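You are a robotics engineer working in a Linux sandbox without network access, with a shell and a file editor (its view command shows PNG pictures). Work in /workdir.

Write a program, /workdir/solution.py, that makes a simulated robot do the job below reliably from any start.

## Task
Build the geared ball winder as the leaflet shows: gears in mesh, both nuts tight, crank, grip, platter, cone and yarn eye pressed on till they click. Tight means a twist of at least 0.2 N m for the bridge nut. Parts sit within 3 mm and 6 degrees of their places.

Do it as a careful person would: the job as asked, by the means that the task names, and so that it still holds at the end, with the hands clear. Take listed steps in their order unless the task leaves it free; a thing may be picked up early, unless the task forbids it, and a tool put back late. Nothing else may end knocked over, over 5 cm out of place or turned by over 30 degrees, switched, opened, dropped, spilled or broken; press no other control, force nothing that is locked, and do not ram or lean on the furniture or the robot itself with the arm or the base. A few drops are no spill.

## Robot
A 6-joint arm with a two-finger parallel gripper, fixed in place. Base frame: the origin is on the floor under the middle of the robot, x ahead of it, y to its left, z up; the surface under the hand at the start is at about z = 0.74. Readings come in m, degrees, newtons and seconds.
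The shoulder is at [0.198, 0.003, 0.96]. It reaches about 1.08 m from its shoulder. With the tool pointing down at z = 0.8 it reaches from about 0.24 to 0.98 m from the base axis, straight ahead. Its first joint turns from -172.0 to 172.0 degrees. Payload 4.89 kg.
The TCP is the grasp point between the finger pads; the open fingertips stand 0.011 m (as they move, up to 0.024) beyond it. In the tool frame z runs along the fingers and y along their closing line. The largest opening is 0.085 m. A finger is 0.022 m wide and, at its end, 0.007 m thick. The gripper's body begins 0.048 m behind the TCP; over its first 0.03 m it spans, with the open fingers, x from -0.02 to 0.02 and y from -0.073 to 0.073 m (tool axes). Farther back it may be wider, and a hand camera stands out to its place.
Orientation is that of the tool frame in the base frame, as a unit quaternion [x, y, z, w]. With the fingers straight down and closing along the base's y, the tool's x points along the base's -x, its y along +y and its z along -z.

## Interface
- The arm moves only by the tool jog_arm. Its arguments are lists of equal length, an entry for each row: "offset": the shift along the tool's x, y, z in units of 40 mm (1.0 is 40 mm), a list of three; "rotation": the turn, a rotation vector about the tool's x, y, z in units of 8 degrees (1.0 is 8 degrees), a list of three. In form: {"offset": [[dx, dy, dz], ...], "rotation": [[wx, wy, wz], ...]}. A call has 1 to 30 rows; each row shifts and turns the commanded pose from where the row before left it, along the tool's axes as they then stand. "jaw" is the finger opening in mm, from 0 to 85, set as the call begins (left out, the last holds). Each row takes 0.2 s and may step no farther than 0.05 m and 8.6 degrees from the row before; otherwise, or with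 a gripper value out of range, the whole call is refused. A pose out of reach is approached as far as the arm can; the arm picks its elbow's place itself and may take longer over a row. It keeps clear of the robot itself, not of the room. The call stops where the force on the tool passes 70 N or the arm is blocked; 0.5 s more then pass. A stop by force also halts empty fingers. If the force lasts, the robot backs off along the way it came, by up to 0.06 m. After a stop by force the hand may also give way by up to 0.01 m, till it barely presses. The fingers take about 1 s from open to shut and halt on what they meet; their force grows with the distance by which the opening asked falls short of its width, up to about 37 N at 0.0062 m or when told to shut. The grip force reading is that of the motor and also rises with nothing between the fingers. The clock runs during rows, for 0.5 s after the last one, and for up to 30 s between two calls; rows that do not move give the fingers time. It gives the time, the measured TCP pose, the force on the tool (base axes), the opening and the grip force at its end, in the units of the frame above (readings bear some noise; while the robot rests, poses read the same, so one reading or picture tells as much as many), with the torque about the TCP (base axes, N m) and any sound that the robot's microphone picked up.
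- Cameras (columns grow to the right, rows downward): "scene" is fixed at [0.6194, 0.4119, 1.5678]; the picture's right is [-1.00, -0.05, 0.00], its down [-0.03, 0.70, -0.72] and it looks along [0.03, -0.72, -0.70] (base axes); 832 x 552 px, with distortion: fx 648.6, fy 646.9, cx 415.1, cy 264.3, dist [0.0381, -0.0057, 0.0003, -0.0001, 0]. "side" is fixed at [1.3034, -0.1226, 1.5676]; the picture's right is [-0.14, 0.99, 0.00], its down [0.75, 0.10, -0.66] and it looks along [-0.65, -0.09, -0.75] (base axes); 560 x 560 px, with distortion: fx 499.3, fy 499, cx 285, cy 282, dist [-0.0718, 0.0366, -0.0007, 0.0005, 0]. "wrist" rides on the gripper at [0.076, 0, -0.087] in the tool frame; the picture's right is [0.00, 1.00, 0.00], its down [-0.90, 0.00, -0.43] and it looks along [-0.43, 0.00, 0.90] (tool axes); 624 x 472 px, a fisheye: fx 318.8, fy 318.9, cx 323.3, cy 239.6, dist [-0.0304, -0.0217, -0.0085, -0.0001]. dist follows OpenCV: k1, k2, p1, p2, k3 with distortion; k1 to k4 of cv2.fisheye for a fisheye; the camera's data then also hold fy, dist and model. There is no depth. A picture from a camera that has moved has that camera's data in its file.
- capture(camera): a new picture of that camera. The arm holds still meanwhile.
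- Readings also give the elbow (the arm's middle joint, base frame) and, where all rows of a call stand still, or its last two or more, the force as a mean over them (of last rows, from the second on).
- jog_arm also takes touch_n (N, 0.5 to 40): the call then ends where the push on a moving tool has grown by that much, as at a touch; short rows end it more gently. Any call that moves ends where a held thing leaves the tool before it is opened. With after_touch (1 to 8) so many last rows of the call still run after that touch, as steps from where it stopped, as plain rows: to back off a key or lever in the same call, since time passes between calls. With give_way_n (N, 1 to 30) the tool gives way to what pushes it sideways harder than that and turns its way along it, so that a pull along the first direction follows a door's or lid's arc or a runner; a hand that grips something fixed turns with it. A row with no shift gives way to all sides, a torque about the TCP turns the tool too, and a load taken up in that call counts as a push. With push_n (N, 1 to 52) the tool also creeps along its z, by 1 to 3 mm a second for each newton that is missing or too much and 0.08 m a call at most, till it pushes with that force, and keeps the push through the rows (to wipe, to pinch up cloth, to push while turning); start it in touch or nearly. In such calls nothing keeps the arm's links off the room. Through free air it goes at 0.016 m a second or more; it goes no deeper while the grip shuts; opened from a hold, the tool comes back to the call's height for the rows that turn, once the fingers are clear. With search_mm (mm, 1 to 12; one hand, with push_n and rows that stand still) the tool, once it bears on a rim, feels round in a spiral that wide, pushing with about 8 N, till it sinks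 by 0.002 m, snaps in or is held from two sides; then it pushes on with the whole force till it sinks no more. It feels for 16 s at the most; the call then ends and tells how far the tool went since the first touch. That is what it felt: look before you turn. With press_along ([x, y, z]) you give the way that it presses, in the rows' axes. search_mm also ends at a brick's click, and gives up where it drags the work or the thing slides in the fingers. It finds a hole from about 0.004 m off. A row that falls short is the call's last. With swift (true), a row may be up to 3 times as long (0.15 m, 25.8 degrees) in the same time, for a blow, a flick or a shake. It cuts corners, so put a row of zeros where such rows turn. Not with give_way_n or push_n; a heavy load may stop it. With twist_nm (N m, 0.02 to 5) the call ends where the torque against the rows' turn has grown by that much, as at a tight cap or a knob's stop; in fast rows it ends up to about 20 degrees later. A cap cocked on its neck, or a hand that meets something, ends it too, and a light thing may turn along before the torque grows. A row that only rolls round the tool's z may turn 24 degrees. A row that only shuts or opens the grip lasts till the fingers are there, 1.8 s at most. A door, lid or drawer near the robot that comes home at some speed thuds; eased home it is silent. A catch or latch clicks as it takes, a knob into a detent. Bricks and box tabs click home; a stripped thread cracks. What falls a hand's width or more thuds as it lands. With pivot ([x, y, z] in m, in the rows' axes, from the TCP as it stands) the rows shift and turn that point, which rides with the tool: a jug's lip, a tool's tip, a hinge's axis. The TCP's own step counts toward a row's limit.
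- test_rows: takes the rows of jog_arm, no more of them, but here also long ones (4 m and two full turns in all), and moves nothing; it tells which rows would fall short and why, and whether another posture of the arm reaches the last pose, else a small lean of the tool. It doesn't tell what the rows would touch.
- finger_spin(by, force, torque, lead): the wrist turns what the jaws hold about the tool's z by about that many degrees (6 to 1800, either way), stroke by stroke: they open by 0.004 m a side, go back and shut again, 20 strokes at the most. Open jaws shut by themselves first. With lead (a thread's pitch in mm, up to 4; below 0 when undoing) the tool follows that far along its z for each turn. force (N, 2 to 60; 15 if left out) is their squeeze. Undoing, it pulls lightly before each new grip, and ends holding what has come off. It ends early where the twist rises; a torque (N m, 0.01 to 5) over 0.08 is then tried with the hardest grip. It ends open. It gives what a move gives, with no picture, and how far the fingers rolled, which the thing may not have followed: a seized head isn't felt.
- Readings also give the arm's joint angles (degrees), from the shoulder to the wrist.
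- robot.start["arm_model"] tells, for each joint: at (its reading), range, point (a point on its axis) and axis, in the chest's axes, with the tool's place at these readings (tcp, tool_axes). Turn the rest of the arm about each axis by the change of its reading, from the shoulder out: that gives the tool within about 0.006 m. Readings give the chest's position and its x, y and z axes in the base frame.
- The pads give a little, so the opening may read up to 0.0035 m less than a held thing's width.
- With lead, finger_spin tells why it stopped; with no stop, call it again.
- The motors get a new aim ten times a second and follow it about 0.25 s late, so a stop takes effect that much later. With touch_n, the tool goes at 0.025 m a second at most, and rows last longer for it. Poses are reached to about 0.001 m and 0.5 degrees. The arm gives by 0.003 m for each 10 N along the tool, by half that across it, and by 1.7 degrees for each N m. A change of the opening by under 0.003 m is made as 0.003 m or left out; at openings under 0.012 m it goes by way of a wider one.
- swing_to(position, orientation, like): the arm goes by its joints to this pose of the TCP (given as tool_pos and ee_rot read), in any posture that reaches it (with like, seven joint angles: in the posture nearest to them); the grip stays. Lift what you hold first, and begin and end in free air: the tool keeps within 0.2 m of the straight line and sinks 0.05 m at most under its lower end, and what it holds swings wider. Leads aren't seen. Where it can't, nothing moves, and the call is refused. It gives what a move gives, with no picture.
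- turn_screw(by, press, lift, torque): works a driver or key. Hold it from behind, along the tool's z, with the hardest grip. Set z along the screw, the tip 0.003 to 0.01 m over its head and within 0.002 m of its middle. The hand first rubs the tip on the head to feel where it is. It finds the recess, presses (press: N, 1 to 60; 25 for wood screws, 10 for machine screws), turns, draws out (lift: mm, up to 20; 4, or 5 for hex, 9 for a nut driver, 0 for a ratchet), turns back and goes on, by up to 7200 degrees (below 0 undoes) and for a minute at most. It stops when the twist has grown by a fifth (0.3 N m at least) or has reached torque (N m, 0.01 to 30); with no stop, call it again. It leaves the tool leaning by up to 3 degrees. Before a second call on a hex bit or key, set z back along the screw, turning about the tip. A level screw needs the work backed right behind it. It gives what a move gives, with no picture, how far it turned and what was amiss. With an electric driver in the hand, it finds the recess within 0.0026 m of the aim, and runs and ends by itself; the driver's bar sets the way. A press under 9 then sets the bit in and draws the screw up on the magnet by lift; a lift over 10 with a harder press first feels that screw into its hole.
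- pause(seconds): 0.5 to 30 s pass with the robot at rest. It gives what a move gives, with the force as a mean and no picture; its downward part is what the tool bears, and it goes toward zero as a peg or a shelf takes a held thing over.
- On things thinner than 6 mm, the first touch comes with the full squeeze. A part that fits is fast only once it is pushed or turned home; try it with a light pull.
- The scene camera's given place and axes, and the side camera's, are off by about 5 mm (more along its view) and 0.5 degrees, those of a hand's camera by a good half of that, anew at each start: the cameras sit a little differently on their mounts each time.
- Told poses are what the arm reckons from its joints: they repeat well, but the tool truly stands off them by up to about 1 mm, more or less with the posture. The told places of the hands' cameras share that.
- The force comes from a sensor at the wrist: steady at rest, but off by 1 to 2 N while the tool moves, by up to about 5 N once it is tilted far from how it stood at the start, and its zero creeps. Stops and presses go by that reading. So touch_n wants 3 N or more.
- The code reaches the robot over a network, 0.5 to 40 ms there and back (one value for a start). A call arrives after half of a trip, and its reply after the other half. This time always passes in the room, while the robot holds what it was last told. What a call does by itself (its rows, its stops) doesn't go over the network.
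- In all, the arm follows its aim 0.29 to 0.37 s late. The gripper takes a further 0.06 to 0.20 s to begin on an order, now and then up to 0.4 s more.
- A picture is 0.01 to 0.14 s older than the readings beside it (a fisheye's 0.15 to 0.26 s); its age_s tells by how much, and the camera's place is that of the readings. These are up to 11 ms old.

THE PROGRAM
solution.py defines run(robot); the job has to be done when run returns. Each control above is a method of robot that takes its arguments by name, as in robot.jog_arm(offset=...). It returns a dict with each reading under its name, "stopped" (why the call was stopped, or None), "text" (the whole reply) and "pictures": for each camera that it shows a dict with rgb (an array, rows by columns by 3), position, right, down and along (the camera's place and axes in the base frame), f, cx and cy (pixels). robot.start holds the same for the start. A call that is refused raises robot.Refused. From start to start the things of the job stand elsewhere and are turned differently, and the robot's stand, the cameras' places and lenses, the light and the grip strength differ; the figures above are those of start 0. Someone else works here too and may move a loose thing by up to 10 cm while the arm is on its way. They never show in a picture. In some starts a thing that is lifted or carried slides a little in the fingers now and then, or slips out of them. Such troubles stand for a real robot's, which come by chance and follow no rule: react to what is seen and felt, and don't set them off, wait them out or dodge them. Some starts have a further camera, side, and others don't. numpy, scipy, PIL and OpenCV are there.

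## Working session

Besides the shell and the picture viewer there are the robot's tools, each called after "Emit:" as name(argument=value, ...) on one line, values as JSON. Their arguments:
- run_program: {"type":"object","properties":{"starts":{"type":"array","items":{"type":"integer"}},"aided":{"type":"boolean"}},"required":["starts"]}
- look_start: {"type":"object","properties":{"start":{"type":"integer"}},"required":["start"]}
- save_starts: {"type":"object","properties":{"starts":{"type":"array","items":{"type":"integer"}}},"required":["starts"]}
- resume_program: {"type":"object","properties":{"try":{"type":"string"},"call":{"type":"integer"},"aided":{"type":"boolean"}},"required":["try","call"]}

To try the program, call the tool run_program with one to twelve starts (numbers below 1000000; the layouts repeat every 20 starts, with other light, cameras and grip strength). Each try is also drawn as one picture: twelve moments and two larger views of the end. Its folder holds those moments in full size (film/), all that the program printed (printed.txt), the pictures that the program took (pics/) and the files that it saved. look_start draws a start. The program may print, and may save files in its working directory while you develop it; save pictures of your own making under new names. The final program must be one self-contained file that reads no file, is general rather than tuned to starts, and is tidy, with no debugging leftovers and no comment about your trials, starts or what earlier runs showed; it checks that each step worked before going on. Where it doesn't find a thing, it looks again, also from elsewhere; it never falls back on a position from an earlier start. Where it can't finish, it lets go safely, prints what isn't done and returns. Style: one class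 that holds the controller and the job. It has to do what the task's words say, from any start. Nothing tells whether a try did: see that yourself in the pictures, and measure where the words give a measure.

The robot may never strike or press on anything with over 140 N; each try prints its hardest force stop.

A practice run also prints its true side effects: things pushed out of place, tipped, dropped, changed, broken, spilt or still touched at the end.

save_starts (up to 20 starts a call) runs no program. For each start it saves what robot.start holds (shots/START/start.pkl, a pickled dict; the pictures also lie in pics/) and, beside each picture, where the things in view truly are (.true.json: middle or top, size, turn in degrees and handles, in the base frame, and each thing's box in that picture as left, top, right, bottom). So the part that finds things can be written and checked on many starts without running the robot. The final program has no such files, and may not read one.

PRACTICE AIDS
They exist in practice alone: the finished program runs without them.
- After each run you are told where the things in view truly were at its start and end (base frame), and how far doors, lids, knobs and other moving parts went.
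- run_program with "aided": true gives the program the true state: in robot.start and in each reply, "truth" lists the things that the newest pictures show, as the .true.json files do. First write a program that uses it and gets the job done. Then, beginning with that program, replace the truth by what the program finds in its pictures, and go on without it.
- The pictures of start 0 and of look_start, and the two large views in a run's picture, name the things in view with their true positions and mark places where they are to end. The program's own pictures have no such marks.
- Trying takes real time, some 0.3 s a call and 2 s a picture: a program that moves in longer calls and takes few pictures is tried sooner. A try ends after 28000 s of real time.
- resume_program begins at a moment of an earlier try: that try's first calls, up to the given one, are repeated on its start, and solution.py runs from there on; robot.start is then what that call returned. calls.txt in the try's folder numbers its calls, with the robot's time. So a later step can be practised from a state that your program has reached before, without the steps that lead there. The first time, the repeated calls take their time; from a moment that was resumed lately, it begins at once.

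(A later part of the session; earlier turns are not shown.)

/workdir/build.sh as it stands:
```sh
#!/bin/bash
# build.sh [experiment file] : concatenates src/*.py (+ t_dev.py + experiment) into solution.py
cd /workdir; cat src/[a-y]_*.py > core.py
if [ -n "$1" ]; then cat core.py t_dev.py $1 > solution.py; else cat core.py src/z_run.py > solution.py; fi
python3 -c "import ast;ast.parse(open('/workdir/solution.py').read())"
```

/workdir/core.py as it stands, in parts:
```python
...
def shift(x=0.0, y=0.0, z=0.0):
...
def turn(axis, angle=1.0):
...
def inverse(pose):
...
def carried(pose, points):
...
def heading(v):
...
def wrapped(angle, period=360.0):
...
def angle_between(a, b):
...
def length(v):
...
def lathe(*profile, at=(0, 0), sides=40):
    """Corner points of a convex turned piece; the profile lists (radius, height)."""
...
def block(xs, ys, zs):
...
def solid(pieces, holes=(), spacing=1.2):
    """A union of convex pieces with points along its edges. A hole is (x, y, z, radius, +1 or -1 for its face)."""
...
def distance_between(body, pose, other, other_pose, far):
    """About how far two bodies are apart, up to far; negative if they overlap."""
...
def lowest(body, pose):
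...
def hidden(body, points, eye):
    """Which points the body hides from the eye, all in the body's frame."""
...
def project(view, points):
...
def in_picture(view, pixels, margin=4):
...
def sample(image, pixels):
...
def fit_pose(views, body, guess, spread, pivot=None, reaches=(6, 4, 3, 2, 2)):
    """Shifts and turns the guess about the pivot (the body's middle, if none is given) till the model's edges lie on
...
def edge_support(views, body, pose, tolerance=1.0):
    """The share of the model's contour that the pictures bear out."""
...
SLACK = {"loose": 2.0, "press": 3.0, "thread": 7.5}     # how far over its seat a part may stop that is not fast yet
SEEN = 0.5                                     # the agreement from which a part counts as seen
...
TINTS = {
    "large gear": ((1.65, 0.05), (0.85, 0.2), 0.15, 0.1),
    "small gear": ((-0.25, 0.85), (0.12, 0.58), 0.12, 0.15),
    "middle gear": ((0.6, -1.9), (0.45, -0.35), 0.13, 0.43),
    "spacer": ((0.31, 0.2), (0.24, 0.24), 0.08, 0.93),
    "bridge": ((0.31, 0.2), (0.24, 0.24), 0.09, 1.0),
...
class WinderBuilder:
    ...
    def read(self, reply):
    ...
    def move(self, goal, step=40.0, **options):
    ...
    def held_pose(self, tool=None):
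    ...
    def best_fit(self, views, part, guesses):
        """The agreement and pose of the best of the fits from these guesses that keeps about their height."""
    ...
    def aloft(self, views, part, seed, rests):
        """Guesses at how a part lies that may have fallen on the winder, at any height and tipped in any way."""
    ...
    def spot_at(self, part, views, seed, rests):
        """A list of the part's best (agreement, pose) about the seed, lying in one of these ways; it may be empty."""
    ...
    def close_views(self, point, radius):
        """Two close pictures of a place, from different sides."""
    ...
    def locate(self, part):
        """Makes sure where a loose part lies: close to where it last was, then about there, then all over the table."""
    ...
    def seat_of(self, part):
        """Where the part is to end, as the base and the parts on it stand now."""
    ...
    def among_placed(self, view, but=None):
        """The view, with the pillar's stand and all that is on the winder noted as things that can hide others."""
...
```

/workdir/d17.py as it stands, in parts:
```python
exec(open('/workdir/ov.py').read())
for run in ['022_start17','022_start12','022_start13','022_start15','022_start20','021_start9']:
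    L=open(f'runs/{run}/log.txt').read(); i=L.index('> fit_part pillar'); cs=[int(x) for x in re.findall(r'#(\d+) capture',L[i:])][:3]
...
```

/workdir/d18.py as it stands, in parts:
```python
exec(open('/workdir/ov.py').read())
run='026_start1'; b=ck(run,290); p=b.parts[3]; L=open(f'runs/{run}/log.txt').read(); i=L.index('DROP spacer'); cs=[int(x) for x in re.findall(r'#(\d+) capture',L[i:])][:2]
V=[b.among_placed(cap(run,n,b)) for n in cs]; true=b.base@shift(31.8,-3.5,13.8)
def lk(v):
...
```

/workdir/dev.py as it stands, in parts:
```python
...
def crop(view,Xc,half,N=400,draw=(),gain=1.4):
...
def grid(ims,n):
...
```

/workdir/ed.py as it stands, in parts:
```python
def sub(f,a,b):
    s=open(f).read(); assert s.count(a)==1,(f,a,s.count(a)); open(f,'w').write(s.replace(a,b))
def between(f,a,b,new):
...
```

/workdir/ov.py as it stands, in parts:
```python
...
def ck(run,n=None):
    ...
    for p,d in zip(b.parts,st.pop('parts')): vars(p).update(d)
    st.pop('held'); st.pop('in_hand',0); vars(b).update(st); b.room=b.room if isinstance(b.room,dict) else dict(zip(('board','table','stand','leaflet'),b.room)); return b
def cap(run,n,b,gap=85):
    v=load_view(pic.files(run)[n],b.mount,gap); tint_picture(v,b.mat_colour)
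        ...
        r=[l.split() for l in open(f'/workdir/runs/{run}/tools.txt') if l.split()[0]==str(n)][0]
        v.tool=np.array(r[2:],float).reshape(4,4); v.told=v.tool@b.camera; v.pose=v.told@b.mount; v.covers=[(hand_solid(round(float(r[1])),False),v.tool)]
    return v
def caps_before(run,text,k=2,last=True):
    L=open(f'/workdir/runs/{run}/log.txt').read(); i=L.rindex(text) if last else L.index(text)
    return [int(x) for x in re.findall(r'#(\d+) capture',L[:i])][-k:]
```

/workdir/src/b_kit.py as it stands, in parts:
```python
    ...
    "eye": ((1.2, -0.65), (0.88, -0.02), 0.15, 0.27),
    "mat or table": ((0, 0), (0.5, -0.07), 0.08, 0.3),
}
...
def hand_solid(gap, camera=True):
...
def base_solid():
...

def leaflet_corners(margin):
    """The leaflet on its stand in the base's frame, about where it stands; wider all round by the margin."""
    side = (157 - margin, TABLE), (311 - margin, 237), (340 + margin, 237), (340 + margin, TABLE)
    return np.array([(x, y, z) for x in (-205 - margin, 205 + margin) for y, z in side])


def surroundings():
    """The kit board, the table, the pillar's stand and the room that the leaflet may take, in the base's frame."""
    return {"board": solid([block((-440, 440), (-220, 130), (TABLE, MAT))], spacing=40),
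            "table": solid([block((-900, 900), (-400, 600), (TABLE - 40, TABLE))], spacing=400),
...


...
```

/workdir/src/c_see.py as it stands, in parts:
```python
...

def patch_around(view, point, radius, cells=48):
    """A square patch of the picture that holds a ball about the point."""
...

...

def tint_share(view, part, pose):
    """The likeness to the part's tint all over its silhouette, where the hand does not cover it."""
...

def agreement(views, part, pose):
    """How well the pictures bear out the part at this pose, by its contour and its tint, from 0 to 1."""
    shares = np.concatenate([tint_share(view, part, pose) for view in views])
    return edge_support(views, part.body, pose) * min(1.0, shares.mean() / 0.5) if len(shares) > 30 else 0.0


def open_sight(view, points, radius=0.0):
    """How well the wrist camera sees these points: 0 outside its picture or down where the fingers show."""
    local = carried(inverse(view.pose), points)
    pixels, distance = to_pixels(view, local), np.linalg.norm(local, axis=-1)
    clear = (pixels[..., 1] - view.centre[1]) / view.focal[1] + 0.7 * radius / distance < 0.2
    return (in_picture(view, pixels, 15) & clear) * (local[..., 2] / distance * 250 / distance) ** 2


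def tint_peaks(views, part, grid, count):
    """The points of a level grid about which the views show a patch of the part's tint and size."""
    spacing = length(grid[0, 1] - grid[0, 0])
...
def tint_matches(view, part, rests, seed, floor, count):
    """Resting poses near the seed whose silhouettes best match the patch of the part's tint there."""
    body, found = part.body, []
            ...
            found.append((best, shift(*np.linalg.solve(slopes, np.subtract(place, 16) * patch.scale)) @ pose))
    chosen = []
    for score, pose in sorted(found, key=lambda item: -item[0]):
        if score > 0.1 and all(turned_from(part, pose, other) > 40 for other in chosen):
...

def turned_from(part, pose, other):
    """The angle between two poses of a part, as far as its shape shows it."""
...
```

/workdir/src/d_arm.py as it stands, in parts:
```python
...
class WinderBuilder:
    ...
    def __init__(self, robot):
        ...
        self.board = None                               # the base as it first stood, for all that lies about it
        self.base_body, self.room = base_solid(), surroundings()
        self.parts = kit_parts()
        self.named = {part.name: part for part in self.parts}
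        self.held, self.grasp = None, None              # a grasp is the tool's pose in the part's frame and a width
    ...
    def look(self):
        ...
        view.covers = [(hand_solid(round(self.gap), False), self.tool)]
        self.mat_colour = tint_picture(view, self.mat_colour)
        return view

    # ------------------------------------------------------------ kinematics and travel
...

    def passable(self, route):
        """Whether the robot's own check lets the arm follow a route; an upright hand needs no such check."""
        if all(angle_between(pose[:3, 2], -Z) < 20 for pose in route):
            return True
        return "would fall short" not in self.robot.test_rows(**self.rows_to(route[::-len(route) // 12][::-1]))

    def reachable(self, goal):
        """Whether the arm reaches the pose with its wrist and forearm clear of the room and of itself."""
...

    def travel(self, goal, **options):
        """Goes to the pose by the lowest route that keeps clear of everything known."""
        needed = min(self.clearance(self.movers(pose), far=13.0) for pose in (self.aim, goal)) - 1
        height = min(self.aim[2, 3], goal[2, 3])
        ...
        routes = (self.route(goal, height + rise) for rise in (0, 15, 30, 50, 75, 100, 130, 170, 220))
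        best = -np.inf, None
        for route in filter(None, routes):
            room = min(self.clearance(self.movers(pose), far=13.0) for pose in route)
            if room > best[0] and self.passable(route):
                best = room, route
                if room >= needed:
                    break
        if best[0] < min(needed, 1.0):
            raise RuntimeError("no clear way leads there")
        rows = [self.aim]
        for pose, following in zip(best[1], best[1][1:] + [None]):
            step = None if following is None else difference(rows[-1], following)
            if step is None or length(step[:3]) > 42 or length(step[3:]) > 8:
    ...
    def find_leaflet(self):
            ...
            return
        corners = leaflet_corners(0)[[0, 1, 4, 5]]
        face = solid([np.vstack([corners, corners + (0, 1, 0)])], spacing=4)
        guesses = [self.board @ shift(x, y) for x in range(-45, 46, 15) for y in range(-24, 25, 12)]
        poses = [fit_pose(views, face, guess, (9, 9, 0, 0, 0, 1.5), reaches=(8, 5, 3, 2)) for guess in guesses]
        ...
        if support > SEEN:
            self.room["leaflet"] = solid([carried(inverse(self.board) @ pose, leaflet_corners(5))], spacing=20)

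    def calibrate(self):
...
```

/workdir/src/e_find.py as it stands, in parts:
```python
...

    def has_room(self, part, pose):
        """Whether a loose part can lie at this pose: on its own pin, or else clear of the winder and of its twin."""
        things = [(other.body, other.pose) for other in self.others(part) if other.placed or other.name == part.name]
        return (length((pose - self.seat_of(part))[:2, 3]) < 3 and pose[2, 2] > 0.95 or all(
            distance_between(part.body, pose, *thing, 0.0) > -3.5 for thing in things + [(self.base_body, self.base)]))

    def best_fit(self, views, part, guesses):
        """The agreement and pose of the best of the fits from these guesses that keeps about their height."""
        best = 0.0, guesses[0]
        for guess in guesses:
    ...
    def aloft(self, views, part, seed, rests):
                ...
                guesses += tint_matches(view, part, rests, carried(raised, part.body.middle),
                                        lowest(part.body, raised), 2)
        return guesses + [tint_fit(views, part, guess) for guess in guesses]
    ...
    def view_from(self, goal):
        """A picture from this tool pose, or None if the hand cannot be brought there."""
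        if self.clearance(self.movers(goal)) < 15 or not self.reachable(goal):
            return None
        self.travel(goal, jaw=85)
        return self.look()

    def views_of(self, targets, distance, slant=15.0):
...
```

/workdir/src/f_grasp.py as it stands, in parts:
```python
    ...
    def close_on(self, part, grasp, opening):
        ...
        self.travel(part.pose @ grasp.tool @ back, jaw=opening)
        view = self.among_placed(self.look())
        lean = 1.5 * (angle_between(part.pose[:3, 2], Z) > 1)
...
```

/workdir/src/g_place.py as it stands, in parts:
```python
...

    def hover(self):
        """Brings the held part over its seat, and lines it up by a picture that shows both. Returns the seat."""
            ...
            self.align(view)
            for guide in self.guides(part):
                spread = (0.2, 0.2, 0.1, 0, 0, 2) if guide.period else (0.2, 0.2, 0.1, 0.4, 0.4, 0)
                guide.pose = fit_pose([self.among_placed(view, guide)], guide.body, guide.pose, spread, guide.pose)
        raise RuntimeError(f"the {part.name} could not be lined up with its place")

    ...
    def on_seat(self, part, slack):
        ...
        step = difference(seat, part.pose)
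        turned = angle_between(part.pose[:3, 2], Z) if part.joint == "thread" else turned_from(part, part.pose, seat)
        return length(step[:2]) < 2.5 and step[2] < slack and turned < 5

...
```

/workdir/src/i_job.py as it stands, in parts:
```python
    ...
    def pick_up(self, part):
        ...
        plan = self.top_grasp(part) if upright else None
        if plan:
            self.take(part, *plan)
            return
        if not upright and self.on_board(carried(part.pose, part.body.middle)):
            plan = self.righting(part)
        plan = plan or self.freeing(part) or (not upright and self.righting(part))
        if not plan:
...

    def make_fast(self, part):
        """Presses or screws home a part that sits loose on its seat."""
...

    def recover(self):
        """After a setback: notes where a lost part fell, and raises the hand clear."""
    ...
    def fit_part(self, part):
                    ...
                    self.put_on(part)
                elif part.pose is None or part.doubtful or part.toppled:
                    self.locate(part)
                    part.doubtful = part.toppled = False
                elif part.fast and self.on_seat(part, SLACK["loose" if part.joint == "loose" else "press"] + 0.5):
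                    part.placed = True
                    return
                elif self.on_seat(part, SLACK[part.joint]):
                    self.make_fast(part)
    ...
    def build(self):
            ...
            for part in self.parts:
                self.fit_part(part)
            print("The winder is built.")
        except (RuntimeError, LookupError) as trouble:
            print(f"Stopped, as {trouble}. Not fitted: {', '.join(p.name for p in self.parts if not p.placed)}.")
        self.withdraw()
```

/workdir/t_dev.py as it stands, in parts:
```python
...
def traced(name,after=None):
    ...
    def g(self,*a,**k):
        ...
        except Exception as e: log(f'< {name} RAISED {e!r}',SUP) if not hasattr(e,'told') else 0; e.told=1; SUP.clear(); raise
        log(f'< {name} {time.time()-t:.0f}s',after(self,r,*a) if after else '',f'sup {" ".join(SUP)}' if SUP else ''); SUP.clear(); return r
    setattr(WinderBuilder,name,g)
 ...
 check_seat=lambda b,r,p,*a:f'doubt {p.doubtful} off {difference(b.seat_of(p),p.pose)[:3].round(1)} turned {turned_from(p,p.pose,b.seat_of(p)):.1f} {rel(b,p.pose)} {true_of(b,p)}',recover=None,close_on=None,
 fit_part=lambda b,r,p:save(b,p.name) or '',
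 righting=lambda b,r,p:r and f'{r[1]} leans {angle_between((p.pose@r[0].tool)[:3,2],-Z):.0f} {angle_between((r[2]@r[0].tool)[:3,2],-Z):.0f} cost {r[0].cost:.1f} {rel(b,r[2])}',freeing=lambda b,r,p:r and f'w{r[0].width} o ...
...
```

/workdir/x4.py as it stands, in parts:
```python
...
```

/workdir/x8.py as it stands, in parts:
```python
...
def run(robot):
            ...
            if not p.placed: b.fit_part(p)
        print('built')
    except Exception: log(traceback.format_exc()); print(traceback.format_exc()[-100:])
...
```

View /workdir/v/a.png

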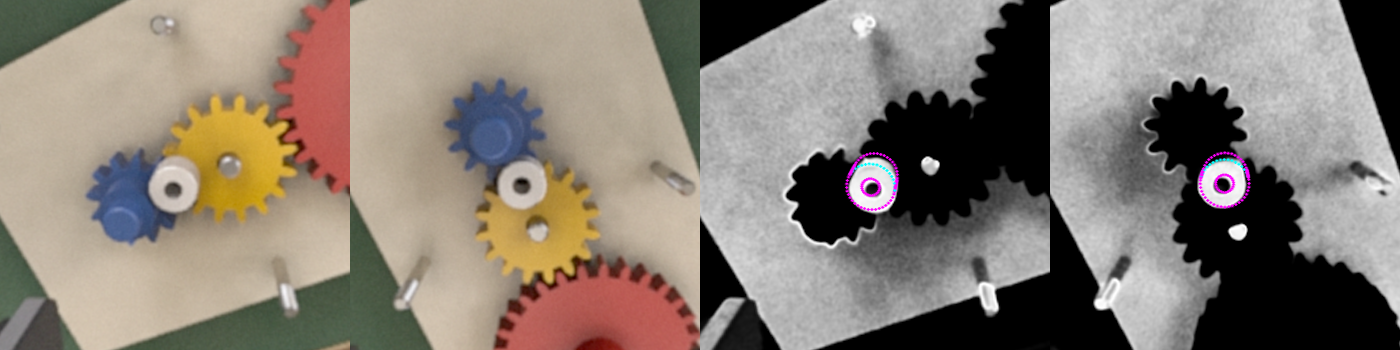

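```bash
cd /workdir && export OMP_NUM_THREADS=1 && cat > d19.py <<'E'
exec(open('/workdir/ov.py').read())
for run in ['026_start1','024_start18','024_start11','024_start8','024_start0','022_start12','022_start13','022_start15','022_start20','021_start9','021_start7']:
    L=open(f'runs/{run}/log.txt').read()
    if '> fit_part nut' not in L: continue
    i=L.index('> fit_part bridge'); n=[int(x) for x in re.findall(r'#(\d+) capture',L[:i])][-1]; b=ck(run,n+1); v=b.among_placed(cap(run,n,b))
    pts=carried(b.base,[(x,y,0) for x in range(-112,113,4) for y in range(-64,65,4)]); px=project(v,pts); ok=in_picture(v,px)
    for c,q in v.covers: ok&=~hidden(c,carried(inverse(q),pts),carried(inverse(q),v.pose[:3,3]))
    T=sample(v.tints,px[ok][None])[0]; s=b.parts[4]
    P=carried(s.pose,lathe((6,14.6),sides=20)); S=sample(v.tints,project(v,P)[None])[0]
    print(run,'base',np.median(T,0).round(2),(np.percentile(T,85,0)-np.percentile(T,15,0)).round(2)/2,'spacer',np.median(S,0).round(2),'lk',[round(float(np.median(likeness(T,TINTS[k]))),1) for k in ('spacer','bridge','cone','grip','crank','pillar','nut')])
E
python3 d19.py
```

```text
024_start18 base [0.35 0.13 0.86] [0.01 0.02 0.15] spacer [0.31 0.24 0.88] lk [0.6, 0.6, 0.6, 0.0, 0.1, 0.4, 0.0]
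024_start11 base [0.33 0.12 0.82] [0.01 0.02 0.17] spacer [0.29 0.22 0.86] lk [0.6, 0.6, 0.5, 0.0, 0.1, 0.4, 0.0]
024_start8 base [0.35 0.12 0.8 ] [0.02 0.01 0.17] spacer [0.32 0.22 0.86] lk [0.5, 0.5, 0.5, 0.0, 0.1, 0.5, 0.0]
024_start0 base [0.35 0.15 0.85] [0.01 0.01 0.13] spacer [0.32 0.23 0.87] lk [0.7, 0.7, 0.7, 0.0, 0.1, 0.4, 0.0]
022_start12 base [0.34 0.15 0.79] [0.02 0.05 0.57] spacer [0.31 0.24 0.87] lk [0.7, 0.7, 0.6, 0.0, 0.1, 0.4, 0.0]
022_start13 base [0.35 0.14 0.79] [0.01 0.03 0.43] spacer [0.31 0.24 0.86] lk [0.6, 0.6, 0.6, 0.0, 0.1, 0.4, 0.0]
022_start15 base [0.36 0.13 0.91] [0.02 0.03 0.35] spacer [0.33 0.23 1.  ] lk [0.5, 0.6, 0.6, 0.0, 0.0, 0.3, 0.0]
022_start20 base [0.35 0.13 0.78] [0.02 0.06 0.56] spacer [0.32 0.22 0.82] lk [0.5, 0.5, 0.4, 0.0, 0.1, 0.4, 0.0]
021_start9 base [0.34 0.13 0.76] [0.01 0.03 0.58] spacer [0.31 0.23 0.81] lk [0.5, 0.5, 0.4, 0.0, 0.1, 0.4, 0.0]
021_start7 base [0.35 0.13 0.88] [0.02 0.03 0.43] spacer [0.31 0.23 0.94] lk [0.5, 0.6, 0.5, 0.0, 0.1, 0.3, 0.0]
```

```bash
cd /workdir && export OMP_NUM_THREADS=1 && python3 - <<'E'
exec(open('/workdir/ed.py').read())
sub('src/b_kit.py','''    "mat or table":''','''    "base": ((0.35, 0.14), (0.34, 0.11), 0.03, 0.8),
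    "mat or table":''')
sub('src/c_see.py','''def patch_around(''','''def blank_base(view, base):
    """Gives the bare base the mat's tint in the view, so that white parts stand out on it."""
    rim = carried(base, block(np.linspace(-121, 121, 9), np.linspace(-73, 73, 7), (MAT, 0)))
    rim = rim[carried(inverse(view.pose), rim)[:, 2] > 20]
    if len(rim) > 3:
        within = np.zeros(view.rgb.shape[:2], np.uint8)
        cv2.fillConvexPoly(within, cv2.convexHull(np.int32(project(view, rim))), 1)
        view.tints[(within > 0) & (likeness(view.tints, TINTS["base"]) > 0.12)] = 0


def patch_around(''')
sub('src/d_arm.py','''        self.mat_colour = tint_picture(view, self.mat_colour)
''','''        self.mat_colour = tint_picture(view, self.mat_colour)
        blank_base(view, self.base)
''')
between('src/e_find.py','    def has_room','    def best_fit','''    def has_room(self, part, pose):
        """Whether a loose part can lie at this pose: on its own pin, or else clear of its twin and of all fixed."""
        if length((pose - self.seat_of(part))[:2, 3]) < 3 and pose[2, 2] > 0.95:
            return True
        things = [(other.body, other.pose) for other in self.others(part) if other.placed or other.name == part.name]
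        things += [(self.base_body, self.base), (self.room["board"], self.board), (self.room["table"], self.board)]
        return all(distance_between(part.body, pose, *thing, 0.0) > -4.5 for thing in things)

''')
between('src/d_arm.py','    def passable','    def reachable','''    def passable(self, route):
        """Whether the robot's own check lets the arm follow a route."""
        return "would fall short" not in self.robot.test_rows(**self.rows_to(route[::-len(route) // 12][::-1]))

''')
sub('src/d_arm.py','''        best = -np.inf, None
        for route in filter(None, routes):
            room = min(self.clearance(self.movers(pose), far=13.0) for pose in route)
            if room > best[0] and self.passable(route):
                best = room, route
                if room >= needed:
                    break
        if best[0] < min(needed, 1.0):
            raise RuntimeError("no clear way leads there")
        rows = [self.aim]
        for pose, following in zip(best[1], best[1][1:] + [None]):
''','''        tight = []
        for route in filter(None, routes):
            room = min(self.clearance(self.movers(pose), far=13.0) for pose in route)
            if room >= needed and self.passable(route):
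                return route
            if min(needed, 1.0) <= room < needed:
                tight.append((room, route))
        return next((route for _, route in sorted(tight, key=first_of, reverse=True) if self.passable(route)), None)

    def travel(self, goal, **options):
        """Goes to the pose by a clear route."""
        self.follow(self.clear_route(goal), **options)

    def follow(self, route, **options):
        if route is None:
            raise RuntimeError("no clear way leads there")
        rows = [self.aim]
        for pose, following in zip(route, route[1:] + [None]):
''')
sub('src/d_arm.py','''    def travel(self, goal, **options):
        """Goes to the pose by the lowest route that keeps clear of everything known."""
''','''    def clear_route(self, goal):
        """The lowest route to the pose that keeps clear of everything known, or None."""
''')
sub('src/e_find.py','''        if self.clearance(self.movers(goal)) < 15 or not self.reachable(goal):
            return None
        self.travel(goal, jaw=85)
        return self.look()
''','''        route = self.clearance(self.movers(goal)) >= 15 and self.reachable(goal) and self.clear_route(goal)
        if not route:
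            return None
        self.follow(route, jaw=85)
        return self.look()
''')
sub('ov.py',"v.covers=[(hand_solid(round(float(r[1])),False),v.tool)]\n","v.covers=[(hand_solid(round(float(r[1])),False),v.tool)]\n    blank_base(v,b.base)\n")
E
./build.sh x8.py; cat > d20.py <<'E'
"""replays the first confirm after each drop: d20.py run [part]"""
exec(open('/workdir/ov.py').read())
def ringlk(V,p,q):
    o=[]
    for v in V:
        patch=patch_around(v,carried(q,p.body.middle),p.body.radius+3); m=silhouette(v,p.body,q,patch); k=np.ones((5,5),np.uint8); r=cv2.dilate(m,k,iterations=2)-cv2.dilate(m,k)
        o.append(likeness(sample(v.tints,patch.pixels),p.tint)[r>0].mean())
    return np.mean(o)
ims=[]
for run in [a for a in sys.argv[1:] if a[0]=='0']:
    L=open(f'runs/{run}/log.txt').read(); only=[a for a in sys.argv[1:] if a[0]!='0']
    for m in re.finditer(r'!! DROP (.*) at \[(.*)\]',L):
        if only and m.group(1).split()[0] not in only: continue
        cs=[int(x) for x in re.findall(r'#(\d+) capture',L[m.start():])][:2]; b=ck(run,cs[0]); p=next(q for q in b.parts if q.name==m.group(1) and not q.placed); p.toppled=True
        V=[b.among_placed(cap(run,n,b)) for n in cs]; c=carried(b.base,[float(x) for x in m.group(2).split()]); t=time.time()
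        r=b.spot(p,V,c,(130,130))
        print(run,p.name,f'{time.time()-t:.0f}s',[(round(s,2),carried(inverse(b.base)@q,p.body.middle).round().tolist(),round(angle_between(q[:3,2],Z)),round(float(ringlk(V,p,q)),2)) for s,q in r[:2]])
        ims+=[crop(v,carried(r[0][1],p.body.middle) if r and r[0][0]>.4 else c,p.body.radius+45,300,[(p.body,r[0][1])] if r else []) for v in V]
cv2.imwrite('v/a.png',grid(ims+[ims[0]*0]*(-len(ims)%4),4))
E
python3 d20.py 026_start1 026_start2 026_start4
```

```text
026_start1 large gear 6s [(0.68, [-138.0, 29.0, 12.0], 20, 0.0)]
026_start1 middle gear 3s [(0.77, [-100.0, -89.0, -3.0], 28, 0.0)]
026_start1 spacer 2s [(0.47, [119.0, 147.0, -19.0], 100, 0.58), (0.46, [-93.0, 148.0, -20.0], 88, 0.65)]
026_start2 large gear 6s [(0.69, [-144.0, 22.0, 11.0], 18, 0.0)]
026_start4 large gear 5s [(0.74, [-158.0, 37.0, 8.0], 15, 0.0)]
```

```bash
cd /workdir && export OMP_NUM_THREADS=1 && cat >> d18.py <<'E'
p.toppled=True
steps=[np.arange(-130,131,3.)]*2; g=np.dstack([*np.meshgrid(*steps),np.zeros((87,87))]); g=carried(b.board,g+(16,3,MAT+12))
S=tint_peaks(V,p,g,20); print([carried(inverse(b.base),s)[:2].round().tolist() for s in S])
cv2.imwrite('v/a.png',grid([np.uint8(lk(v).rgb) for v in V],2))
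E
python3 d18.py
```

```text
0.9333181383166823 [31.39 -2.31 13.88] [0.9635342878003182, 0.9020355364983298] [np.float32(0.63316435), np.float32(0.5948003)] 1.2031919
[[-63.0, 131.0], [-96.0, 131.0], [-9.0, 131.0], [57.0, 131.0], [21.0, 131.0], [108.0, 131.0], [144.0, 131.0], [33.0, 2.0], [-39.0, 116.0], [144.0, 38.0], [15.0, 80.0], [-6.0, 77.0]]
```

View /workdir/v/a.png

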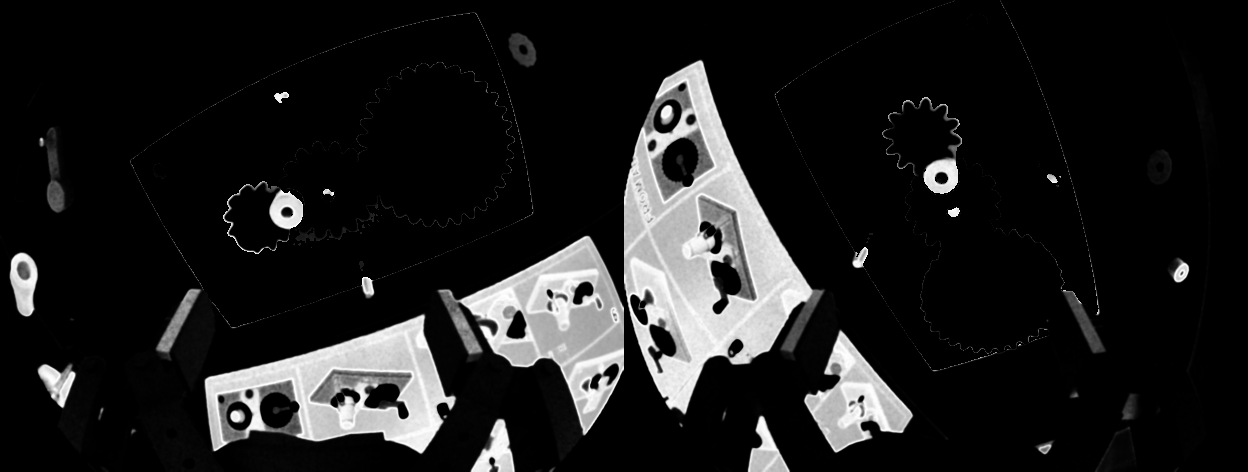

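```bash
cd /workdir && export OMP_NUM_THREADS=1 && python3 - <<'E'
exec(open('/workdir/ed.py').read())
between('src/c_see.py','def blank_base','def patch_around','''def face_mask(view, corners):
    """The pixels that a flat face with these corners covers."""
    rim = np.vstack([np.linspace(a, b, 30) for a, b in zip(corners, np.roll(corners, 1, axis=0))])
    return cv2.fillPoly(np.zeros(view.rgb.shape[:2], np.uint8), [np.int32(project(view, rim))], 1) > 0


def blank_out(view, base, leaflet):
    """Gives the bare base and the leaflet's face the mat's tint in the view, so that white parts stand out."""
    top, foot = (face_mask(view, carried(base, [(-121, -73, z), (121, -73, z), (121, 73, z), (-121, 73, z)]))
                 for z in (0, MAT))
    view.tints[(top | foot) & (likeness(view.tints, TINTS["base"]) > 0.12) | face_mask(view, leaflet)] = 0


''')
sub('src/d_arm.py','        blank_base(view, self.base)\n','        blank_out(view, self.base, carried(self.board, self.leaflet))\n')
sub('src/d_arm.py','''        self.base_body, self.room = base_solid(), surroundings()
''','''        self.base_body, self.room = base_solid(), surroundings()
        self.leaflet = leaflet_corners(0)[:4]           # the corners of its face, in the board's frame
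''')
sub('src/d_arm.py','''        corners = leaflet_corners(0)[[0, 1, 4, 5]]
        face = solid([np.vstack([corners, corners + (0, 1, 0)])], spacing=4)
''','''        face = solid([np.vstack([self.leaflet, self.leaflet + (0, 1, 0)])], spacing=4)
''')
sub('src/d_arm.py','''            self.room["leaflet"] = solid([carried(inverse(self.board) @ pose, leaflet_corners(5))], spacing=20)
''','''            corners = carried(inverse(self.board) @ pose, leaflet_corners(5))
            self.leaflet, self.room["leaflet"] = corners[:4], solid([corners], spacing=20)
''')
between('src/b_kit.py','def leaflet_corners','def surroundings','''def leaflet_corners(margin):
    """The corners of the leaflet's face and of its stand's back, about where they are in the base's frame; farther
    out by the margin."""
    side = 205 + margin
    return np.array([(x, y, z) for foot, top in ((157 - margin, 311 - margin), (340 + margin, 340 + margin))
                     for x, y, z in ((-side, foot, TABLE), (side, foot, TABLE), (side, top, 237), (-side, top, 237))])


''')
between('src/c_see.py','def tint_share','def open_sight','''def agreement(views, part, pose):
    """How well the pictures bear out the part at this pose, from 0 to 1: by its contour, by its tint within that,
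    and by the want of its tint about it."""
    within, about, kernel = [], [], np.ones((5, 5), np.uint8)
    for view in views:
        patch = patch_around(view, carried(pose, part.body.middle), 1.15 * part.body.radius)
        shown = in_picture(view, patch.pixels) & (silhouette(view, *view.covers[0], patch) == 0)
        mask, tinted = silhouette(view, part.body, pose, patch), likeness(sample(view.tints, patch.pixels), part.tint)
        within += list(tinted[shown & (mask > 0)])
        about += list(tinted[shown & (cv2.dilate(mask, kernel, iterations=2) > cv2.dilate(mask, kernel))])
    if min(len(within), len(about)) < 25:
        return 0.0
    return edge_support(views, part.body, pose) * min(1.0, np.mean(within) / 0.5) * min(1.0, 1.25 - np.mean(about))


''')
sub('ov.py',"    blank_base(v,b.base)\n","    blank_out(v,b.base,carried(b.board,b.leaflet))\n")
E
./build.sh x8.py; python3 d20.py 026_start1 spacer; cat d8.py; grep -n "def dataset" -A22 dev.py | cut -c1-200
```

```text
026_start1 spacer 1s [(np.float32(0.25), [-64.0, 139.0, -20.0], 90, 0.12), (0.23, [-11.0, 139.0, -20.0], 90, 0.16)]
# offline survey on all sets: d8.py [starts...]
exec(open('/workdir/dev.py').read())
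which=[int(a) for a in sys.argv[1:]]
for n,d in all_sets(which):
    b=offline(d); t0=time.time(); scores={}
    _spot=b.spot
    def spot(part,*a,**k):
        r=_spot(part,*a,**k); scores[id(part)]=r[0][0] if r else 0; return r
    b.spot=spot
    b.survey(); out=[]
    for p in b.parts:
        ts=[t for t in d.truth if t.name==p.name]; sc=scores.get(id(p),9)
        if p.pose is None: out.append(f'{p.name} NONE {sc:.2f}'); continue
        if not ts: continue
        c=carried(p.pose,p.body.middle); t=min(ts,key=lambda t:length(t.centre-c)); e=length(t.centre-c); dt=angle_between(p.pose[:3,2],Z)-t.tilt
        if e>4.5 or abs(dt)>8: out.append(f'{p.name} BAD e{e:.0f} dt{dt:.0f} {sc:.2f}')
        elif sc<0.58: out.append(f'{p.name} {sc:.2f}')
    print(n,f'{time.time()-t0:.0f}s','; '.join(out),flush=True)
47:def dataset():
48-    out={}
49-    for f in sorted(glob.glob('/workdir/runs/00[89]_start*/survey.pkl')):
50-        n=int(f.split('start')[1].split('/')[0]); d=pickle.load(open(f,'rb'))
51-        tr=d.get('truth') or json.load(open(f'/workdir/shots/{n%20}/pics/000_scene.true.json'))['things']
52-        out[n]=Record(base=d['base'],cal=[unpack(v) for v in d['cal']],survey=[unpack(v) for v in d['survey']],
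53-            truth=[Record(name=NAMES.get(t['name'],t['name']),centre=np.array(t['centre'])*1000,yaw=t.get('yaw'),tilt=t.get('tilt')) for t in tr if 'centre' in t])
54-    return out
55-def best_view(views,X):
56-    return min(views,key=lambda v:angle_between(X-v.pose[:3,3],carried(v.pose,(0,-30,250))-v.pose[:3,3]))
57-import re,os,pic
58-from PIL import Image
59-def load_view(f,mount,gap=85):
60-    d=json.load(open(f[:-4]+'.json')); d['rgb']=np.asarray(Image.open(f).convert('RGB')); v=make_view(d); v.told=v.pose; v.pose=v.told@mount
61-    v.tool=v.told@inverse(CAMERA@turn(Z,90)); v.covers=[(hand_solid(gap,False),v.tool)]; return v
62-def layout_truth(n):
63-    out={}
64-    for f in glob.glob(f'/workdir/shots/{n%20}/pics/*.true.json'):
65-        for t in json.load(open(f))['things']:
66-            if 'centre' in t: out[t['name'],tuple(t['centre'])]=Record(name=NAMES.get(t['name'],t['name']),centre=np.array(t['centre'])*1000,yaw=t.get('yaw'),tilt=t.get('tilt'))
67-    return list(out.values())
68:def dataset2(pattern='0*'):
69-    out={}
70-    for run in sorted(glob.glob(f'/workdir/runs/{pattern}')):
71-        if not os.path.exists(run+'/log.txt'): continue
72-        L=open(run+'/log.txt').read(); m=re.search(r'== checkpoint (\d+) survey',L); n=int(run.split('start')[1])
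73-        if not m: continue
74-        st=pickle.load(open(f'{run}/ck_{m[1]}.pkl','rb')); F=pic.files(os.path.basename(run))
75-        caps=[int(x) for x in re.findall(r'#(\d+) capture',L[L.index('> survey'):m.start()])]
76-        out[n]=Record(base=st['base'],files=[F[c] for c in caps],mount=st['mount'],truth=layout_truth(n))
77-    return out
78-def all_sets(which=None):
79-    D={n:d for n,d in dataset().items() if len(d.survey)>=9}; D.update(dataset2())
80-    for n in sorted(D):
81-        if which and n not in which: continue
82-        d=D[n]
83-        if hasattr(d,'files'): d.survey=[load_view(f,d.mount) for f in d.files]
84-        mat=np.log([60,75,55])
85-        for v in d.survey: mat=tint_picture(v,mat); v.mat=mat
86-        yield n,d
87-        d.survey=None
88-def offline(d):
89-    b=WinderBuilder(Record(start=pickle.load(open('/workdir/shots/0/start.pkl','rb')),test_rows=lambda **k:{})); b.base=b.board=d.base; b.views_of=lambda *a,**k:d.survey
90-    return b
```

```bash
cd /workdir && export OMP_NUM_THREADS=1 && cat > d18.py <<'E'
exec(open('/workdir/ov.py').read())
run='026_start1'; b=ck(run,290); p=b.parts[3]; L=open(f'runs/{run}/log.txt').read(); i=L.index('DROP spacer'); cs=[int(x) for x in re.findall(r'#(\d+) capture',L[i:])][:2]
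V=[b.among_placed(cap(run,n,b)) for n in cs]; true=b.base@shift(31.8,-3.5,13.8); p.toppled=True
steps=[np.arange(-130,131,3.)]*2; g=np.dstack([*np.meshgrid(*steps),np.zeros((87,87))]); g=carried(b.board,g+(16,3,MAT+12))
S=tint_peaks(V,p,g,20); print([carried(inverse(b.base),s).round().tolist() for s in S])
print([ (s,(inverse(b.base)@q)[:3,3].round()) for s,q in b.spot_at(p,V,S[0],p.rests)])
for q in b.aloft(V,p,S[0],p.rests): print((inverse(b.base)@q)[:3,3].round(),round(angle_between(q[:3,2],Z)),b.best_fit(V,p,[q])[0])
E
python3 d18.py
```

```text
[[-63.0, 131.0, -9.0], [-96.0, 131.0, -9.0], [-9.0, 131.0, -9.0], [57.0, 131.0, -9.0], [21.0, 131.0, -9.0], [108.0, 131.0, -9.0], [144.0, 131.0, -9.0], [33.0, 2.0, -9.0], [-39.0, 116.0, -9.0], [144.0, 38.0, -9.0], [15.0, 80.0, -9.0], [-6.0, 77.0, -9.0]]
[(np.float32(0.2636264), array([-59., 143., -20.]))]
[-55. 124.   4.] 90 0.23684119
[-65. 113.   4.] 90 0.23812741
[-76. 150. -24.] 90 0.31178577397159196
[-86. 140. -24.] 90 0.3119450495186897
[-55. 124.   4.] 76 0.24095252
[-65. 113.   8.] 104 0.24608612
[-77. 151. -25.] 87 0.0
[-87. 140. -25.] 93 0.0
```

```bash
cd /workdir && export OMP_NUM_THREADS=1 && grep -h "< find_leaflet" runs/02[46]*/log.txt | cut -c1-110; python3 - <<'E'
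exec(open('/workdir/ed.py').read())
sub('ov.py',"; return b\n","""
    if 'leaflet' not in st:
        c=b.room['leaflet'].corners; lo=c[c[:,2]<0]; hi=c[c[:,2]>0]; lo=lo[np.argsort(lo[:,1])[:2]]; hi=hi[np.argsort(hi[:,1])[:2]]; b.leaflet=np.vstack([lo[np.argsort(lo[:,0])],hi[np.argsort(-hi[:,0])]])
    return b
""")
sub('dev.py',"mat=tint_picture(v,mat); v.mat=mat","mat=tint_picture(v,mat); v.mat=mat; blank_out(v,d.base,carried(d.base,leaflet_corners(0)[:4]))")
E
cat >> d18.py <<'E'
def lk(v): return np.uint8(np.dstack([likeness(v.tints,p.tint)*255]*3)*0.7+v.rgb*.3)
cv2.imwrite('v/a.png',grid([lk(v) for v in V],2)); print(b.leaflet)
E
python3 d18.py
```

```text
< find_leaflet 3s [-208.89  143.54  -29.  ] [212.3  339.14 237.  ] best 0.87 
< find_leaflet 3s [-214.26  128.21  -29.  ] [205.77 321.26 237.  ] best 0.87 
< find_leaflet 3s [-209.29  136.85  -29.  ] [210.99 330.44 237.  ] best 0.93 
< find_leaflet 3s [-214.21  127.62  -29.  ] [206.24 321.59 237.  ] best 0.88 
< find_leaflet 3s [-213.61  128.76  -29.  ] [206.49 321.97 237.  ] best 0.89 
< find_leaflet 3s [-197.44  143.75  -29.  ] [223.86 339.59 237.  ] best 0.85 
< find_leaflet 3s [-213.38  129.18  -29.  ] [206.66 322.25 237.  ] best 0.88 
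[[33.0, 2.0, -9.0], [144.0, 38.0, -9.0], [15.0, 80.0, -9.0], [-6.0, 77.0, -9.0]]
[(0.5036710522473273, array([37., -7., 24.]))]
[38. -7. 25.] 90 0.3485270658542922
[27.  3. 25.] 90 0.3487356787403899
[36.  4. 25.] 90 0.43012325387201883
[28. -9. 25.] 90 0.4302757150381836
[38. -7. 24.] 97 0.49472732774953054
[27.  3. 22.] 83 0.49452339545776836
[35.  4. 25.] 97 0.4372456707024086
[29. -9. 23.] 83 0.4345892685816933
[[-213.51  128.76  -29.  ]
 [ 206.49  128.97  -29.  ]
 [ 206.41  282.97  237.  ]
 [-213.59  282.76  237.  ]]
```

```bash
cd /workdir && export OMP_NUM_THREADS=1 && python3 - <<'E'
exec(open('/workdir/ed.py').read())
between('src/c_see.py','''    chosen = []
    for score, pose in sorted(found''','def turned_from','''    found.sort(key=first_of, reverse=True)
    chosen = []
    for score, pose in found[:1] + [match for match in found if match[1][2, 2] > 0.999][:1] + found:
        if score > 0.1 and len(chosen) < count and all(turned_from(part, pose, other) > 40 for other in chosen):
            chosen.append(pose)
    return chosen


''')
sub('src/c_see.py','''    """Resting poses near the seed whose silhouettes best match the patch of the part's tint there."""''','''    """Resting poses near the seed whose silhouettes best match the part's tint there, the best upright among them."""''')
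sub('src/e_find.py','lowest(part.body, raised), 2)','lowest(part.body, raised), 3)')
E
./build.sh x8.py; python3 d20.py 026_start1 026_start2; (python3 d8.py 0 1 2 3 4 5 6 7 8 9 > v/d8a.txt &  python3 d8.py 10 11 12 13 14 15 16 17 18 19 > v/d8b.txt; wait); cat v/d8a.txt v/d8b.txt
```

```text
026_start1 large gear 7s [(0.68, [-138.0, 29.0, 12.0], 20, 0.0)]
026_start1 middle gear 4s [(0.77, [-100.0, -89.0, -3.0], 28, 0.0)]
026_start1 spacer 2s [(0.94, [31.0, -2.0, 21.0], 0, 0.02)]
026_start2 large gear 7s [(0.69, [-144.0, 22.0, 11.0], 18, 0.0)]
0 21s small gear 0.54
1 23s 
2 38s small gear 0.57; bridge BAD e18 dt71 0.50
3 23s 
4 26s 
5 26s small gear 0.55; grip BAD e3 dt-17 0.87
6 25s 
7 21s 
8 25s 
9 29s grip BAD e6 dt-2 0.92
10 24s 
11 27s nut BAD e2 dt9 0.76
12 25s 
13 27s 
14 21s 
15 21s spacer BAD e3 dt9 0.97
16 26s 
17 34s small gear 0.58
18 27s 
19 23s 
```

```bash
cd /workdir && export OMP_NUM_THREADS=1 && python3 - <<'E'
exec(open('/workdir/ed.py').read())
sub('src/g_place.py','''            for guide in self.guides(part):
                spread = (0.2, 0.2, 0.1, 0, 0, 2) if guide.period else (0.2, 0.2, 0.1, 0.4, 0.4, 0)
                guide.pose = fit_pose([self.among_placed(view, guide)], guide.body, guide.pose, spread, guide.pose)
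''','''            for guide in self.guides(part):
                self.refit_placed([view], guide)
''')
sub('src/g_place.py','''    def hover(self):''','''    def refit_placed(self, views, part):
        """Renews the pose of a part on the winder, which may have turned about its pin or tipped in its hole."""
        views, fits = [self.among_placed(view, part) for view in views], []
        spread = (0.2, 0.2, 0.1, 0, 0, 3) if part.period else (0.2, 0.2, 0.1, 0.4, 0.4, 0)
        for angle in np.arange(0, part.period or 1, 240 / part.body.radius):
            guess = part.pose @ turn(Z, angle)
            pose = fit_pose(views, part.body, guess, spread, guess)
            fits.append((edge_support(views, part.body, pose) + 0.1 * (not fits), pose))
            if fits[0][0] > 0.8:
                break
        support, pose = max(fits, key=first_of)
        part.pose = pose if support > SEEN else part.pose

    def hover(self):''')
sub('src/f_grasp.py','view = self.among_placed(self.look())','view = self.among_placed(self.look(), part)')
between('src/i_job.py','    def make_fast','    def recover','''    def grasp_in_place(self, part):
        plan = self.top_grasp(part)
        if not plan:
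            self.in_vain.clear()
            raise RuntimeError(f"there is no room to turn the {part.name}")
        self.close_on(part, *plan)
        self.in_vain.clear()

    def make_fast(self, part):
        """Presses or screws home a part that sits loose on its seat."""
        if part.joint == "press":
            self.press_from_above(part)
        else:
            self.grasp_in_place(part)
            self.screw_down(self.seat_of(part))
            self.let_go()
        self.check_seat(part)

    def true_up(self, part):
        """Turns a fitted part, with all that it drives, till it is seen to point as the leaflet shows."""
        for attempt in range(6):
            try:
                self.refit_placed(self.close_views(carried(part.pose, part.body.middle), part.body.radius), part)
                twist = wrapped(heading((inverse(part.pose) @ self.seat_of(part))[:3, 0]), part.period)
                if abs(twist) < 2.8 + 0.4 * attempt:
                    return
                self.grasp_in_place(part)
                axis = shift(*self.held_pose()[:3, 3])
                self.move(axis @ turn(Z, np.clip(twist, -50, 50)) @ inverse(axis) @ self.aim, twist_nm=0.3)
                self.let_go()
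            except RuntimeError:
                if self.held:
                    self.let_go()
                self.recover()
        print(f"The {part.name} may not point as the leaflet shows.")

''')
sub('src/i_job.py','''        if plan:
            self.take(part, *plan)
            return
''','''        if plan:
            if part.name == "cone":
                self.true_up(self.named["crank"])
            self.take(part, *plan)
            return
''')
sub('src/i_job.py','''                elif part.pose is None or part.doubtful or part.toppled:
                    self.locate(part)
                    part.doubtful = part.toppled = False
                elif part.fast and self.on_seat(part, SLACK["loose" if part.joint == "loose" else "press"] + 0.5):
                    part.placed = True
                    return
''','''                elif part.pose is None or part.doubtful or part.toppled:
                    self.locate(part)
                    part.doubtful = part.toppled = False
                elif part.fast and self.on_seat(part, 2.5 if part.joint == "loose" else 3.5):
                    part.placed = True
                    return
''')
sub('src/g_place.py','''        turned = angle_between(part.pose[:3, 2], Z) if part.joint == "thread" else turned_from(part, part.pose, seat)
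''','''        any_heading = part.joint == "thread" or part.joint == "press" and part.fast
        turned = angle_between(part.pose[:3, 2], Z) if any_heading else turned_from(part, part.pose, seat)
''')
sub('src/i_job.py','''                self.fit_part(part)
            print(''','''                self.fit_part(part)
            for name in "cone", "eye":
                self.true_up(self.named[name])
            print(''')
sub('t_dev.py'," fit_part=lambda"," true_up=lambda b,r,p:f'{rel(b,p.pose)} {true_of(b,p)}',refit_placed=lambda b,r,v,p:(f'{p.name} {rel(b,p.pose)} {SUP[0]} {max(SUP)} n{len(SUP)}',SUP.clear())[0],\n fit_part=lambda")
for f in 'x4.py','x8.py': sub(f,"        print('built')","        for n in 'cone','eye': b.true_up(b.named[n])\n        print('built')")
E
./build.sh x8.py; printf "0.85 1\n\n" > drop.txt
```

```text
(no output)
```

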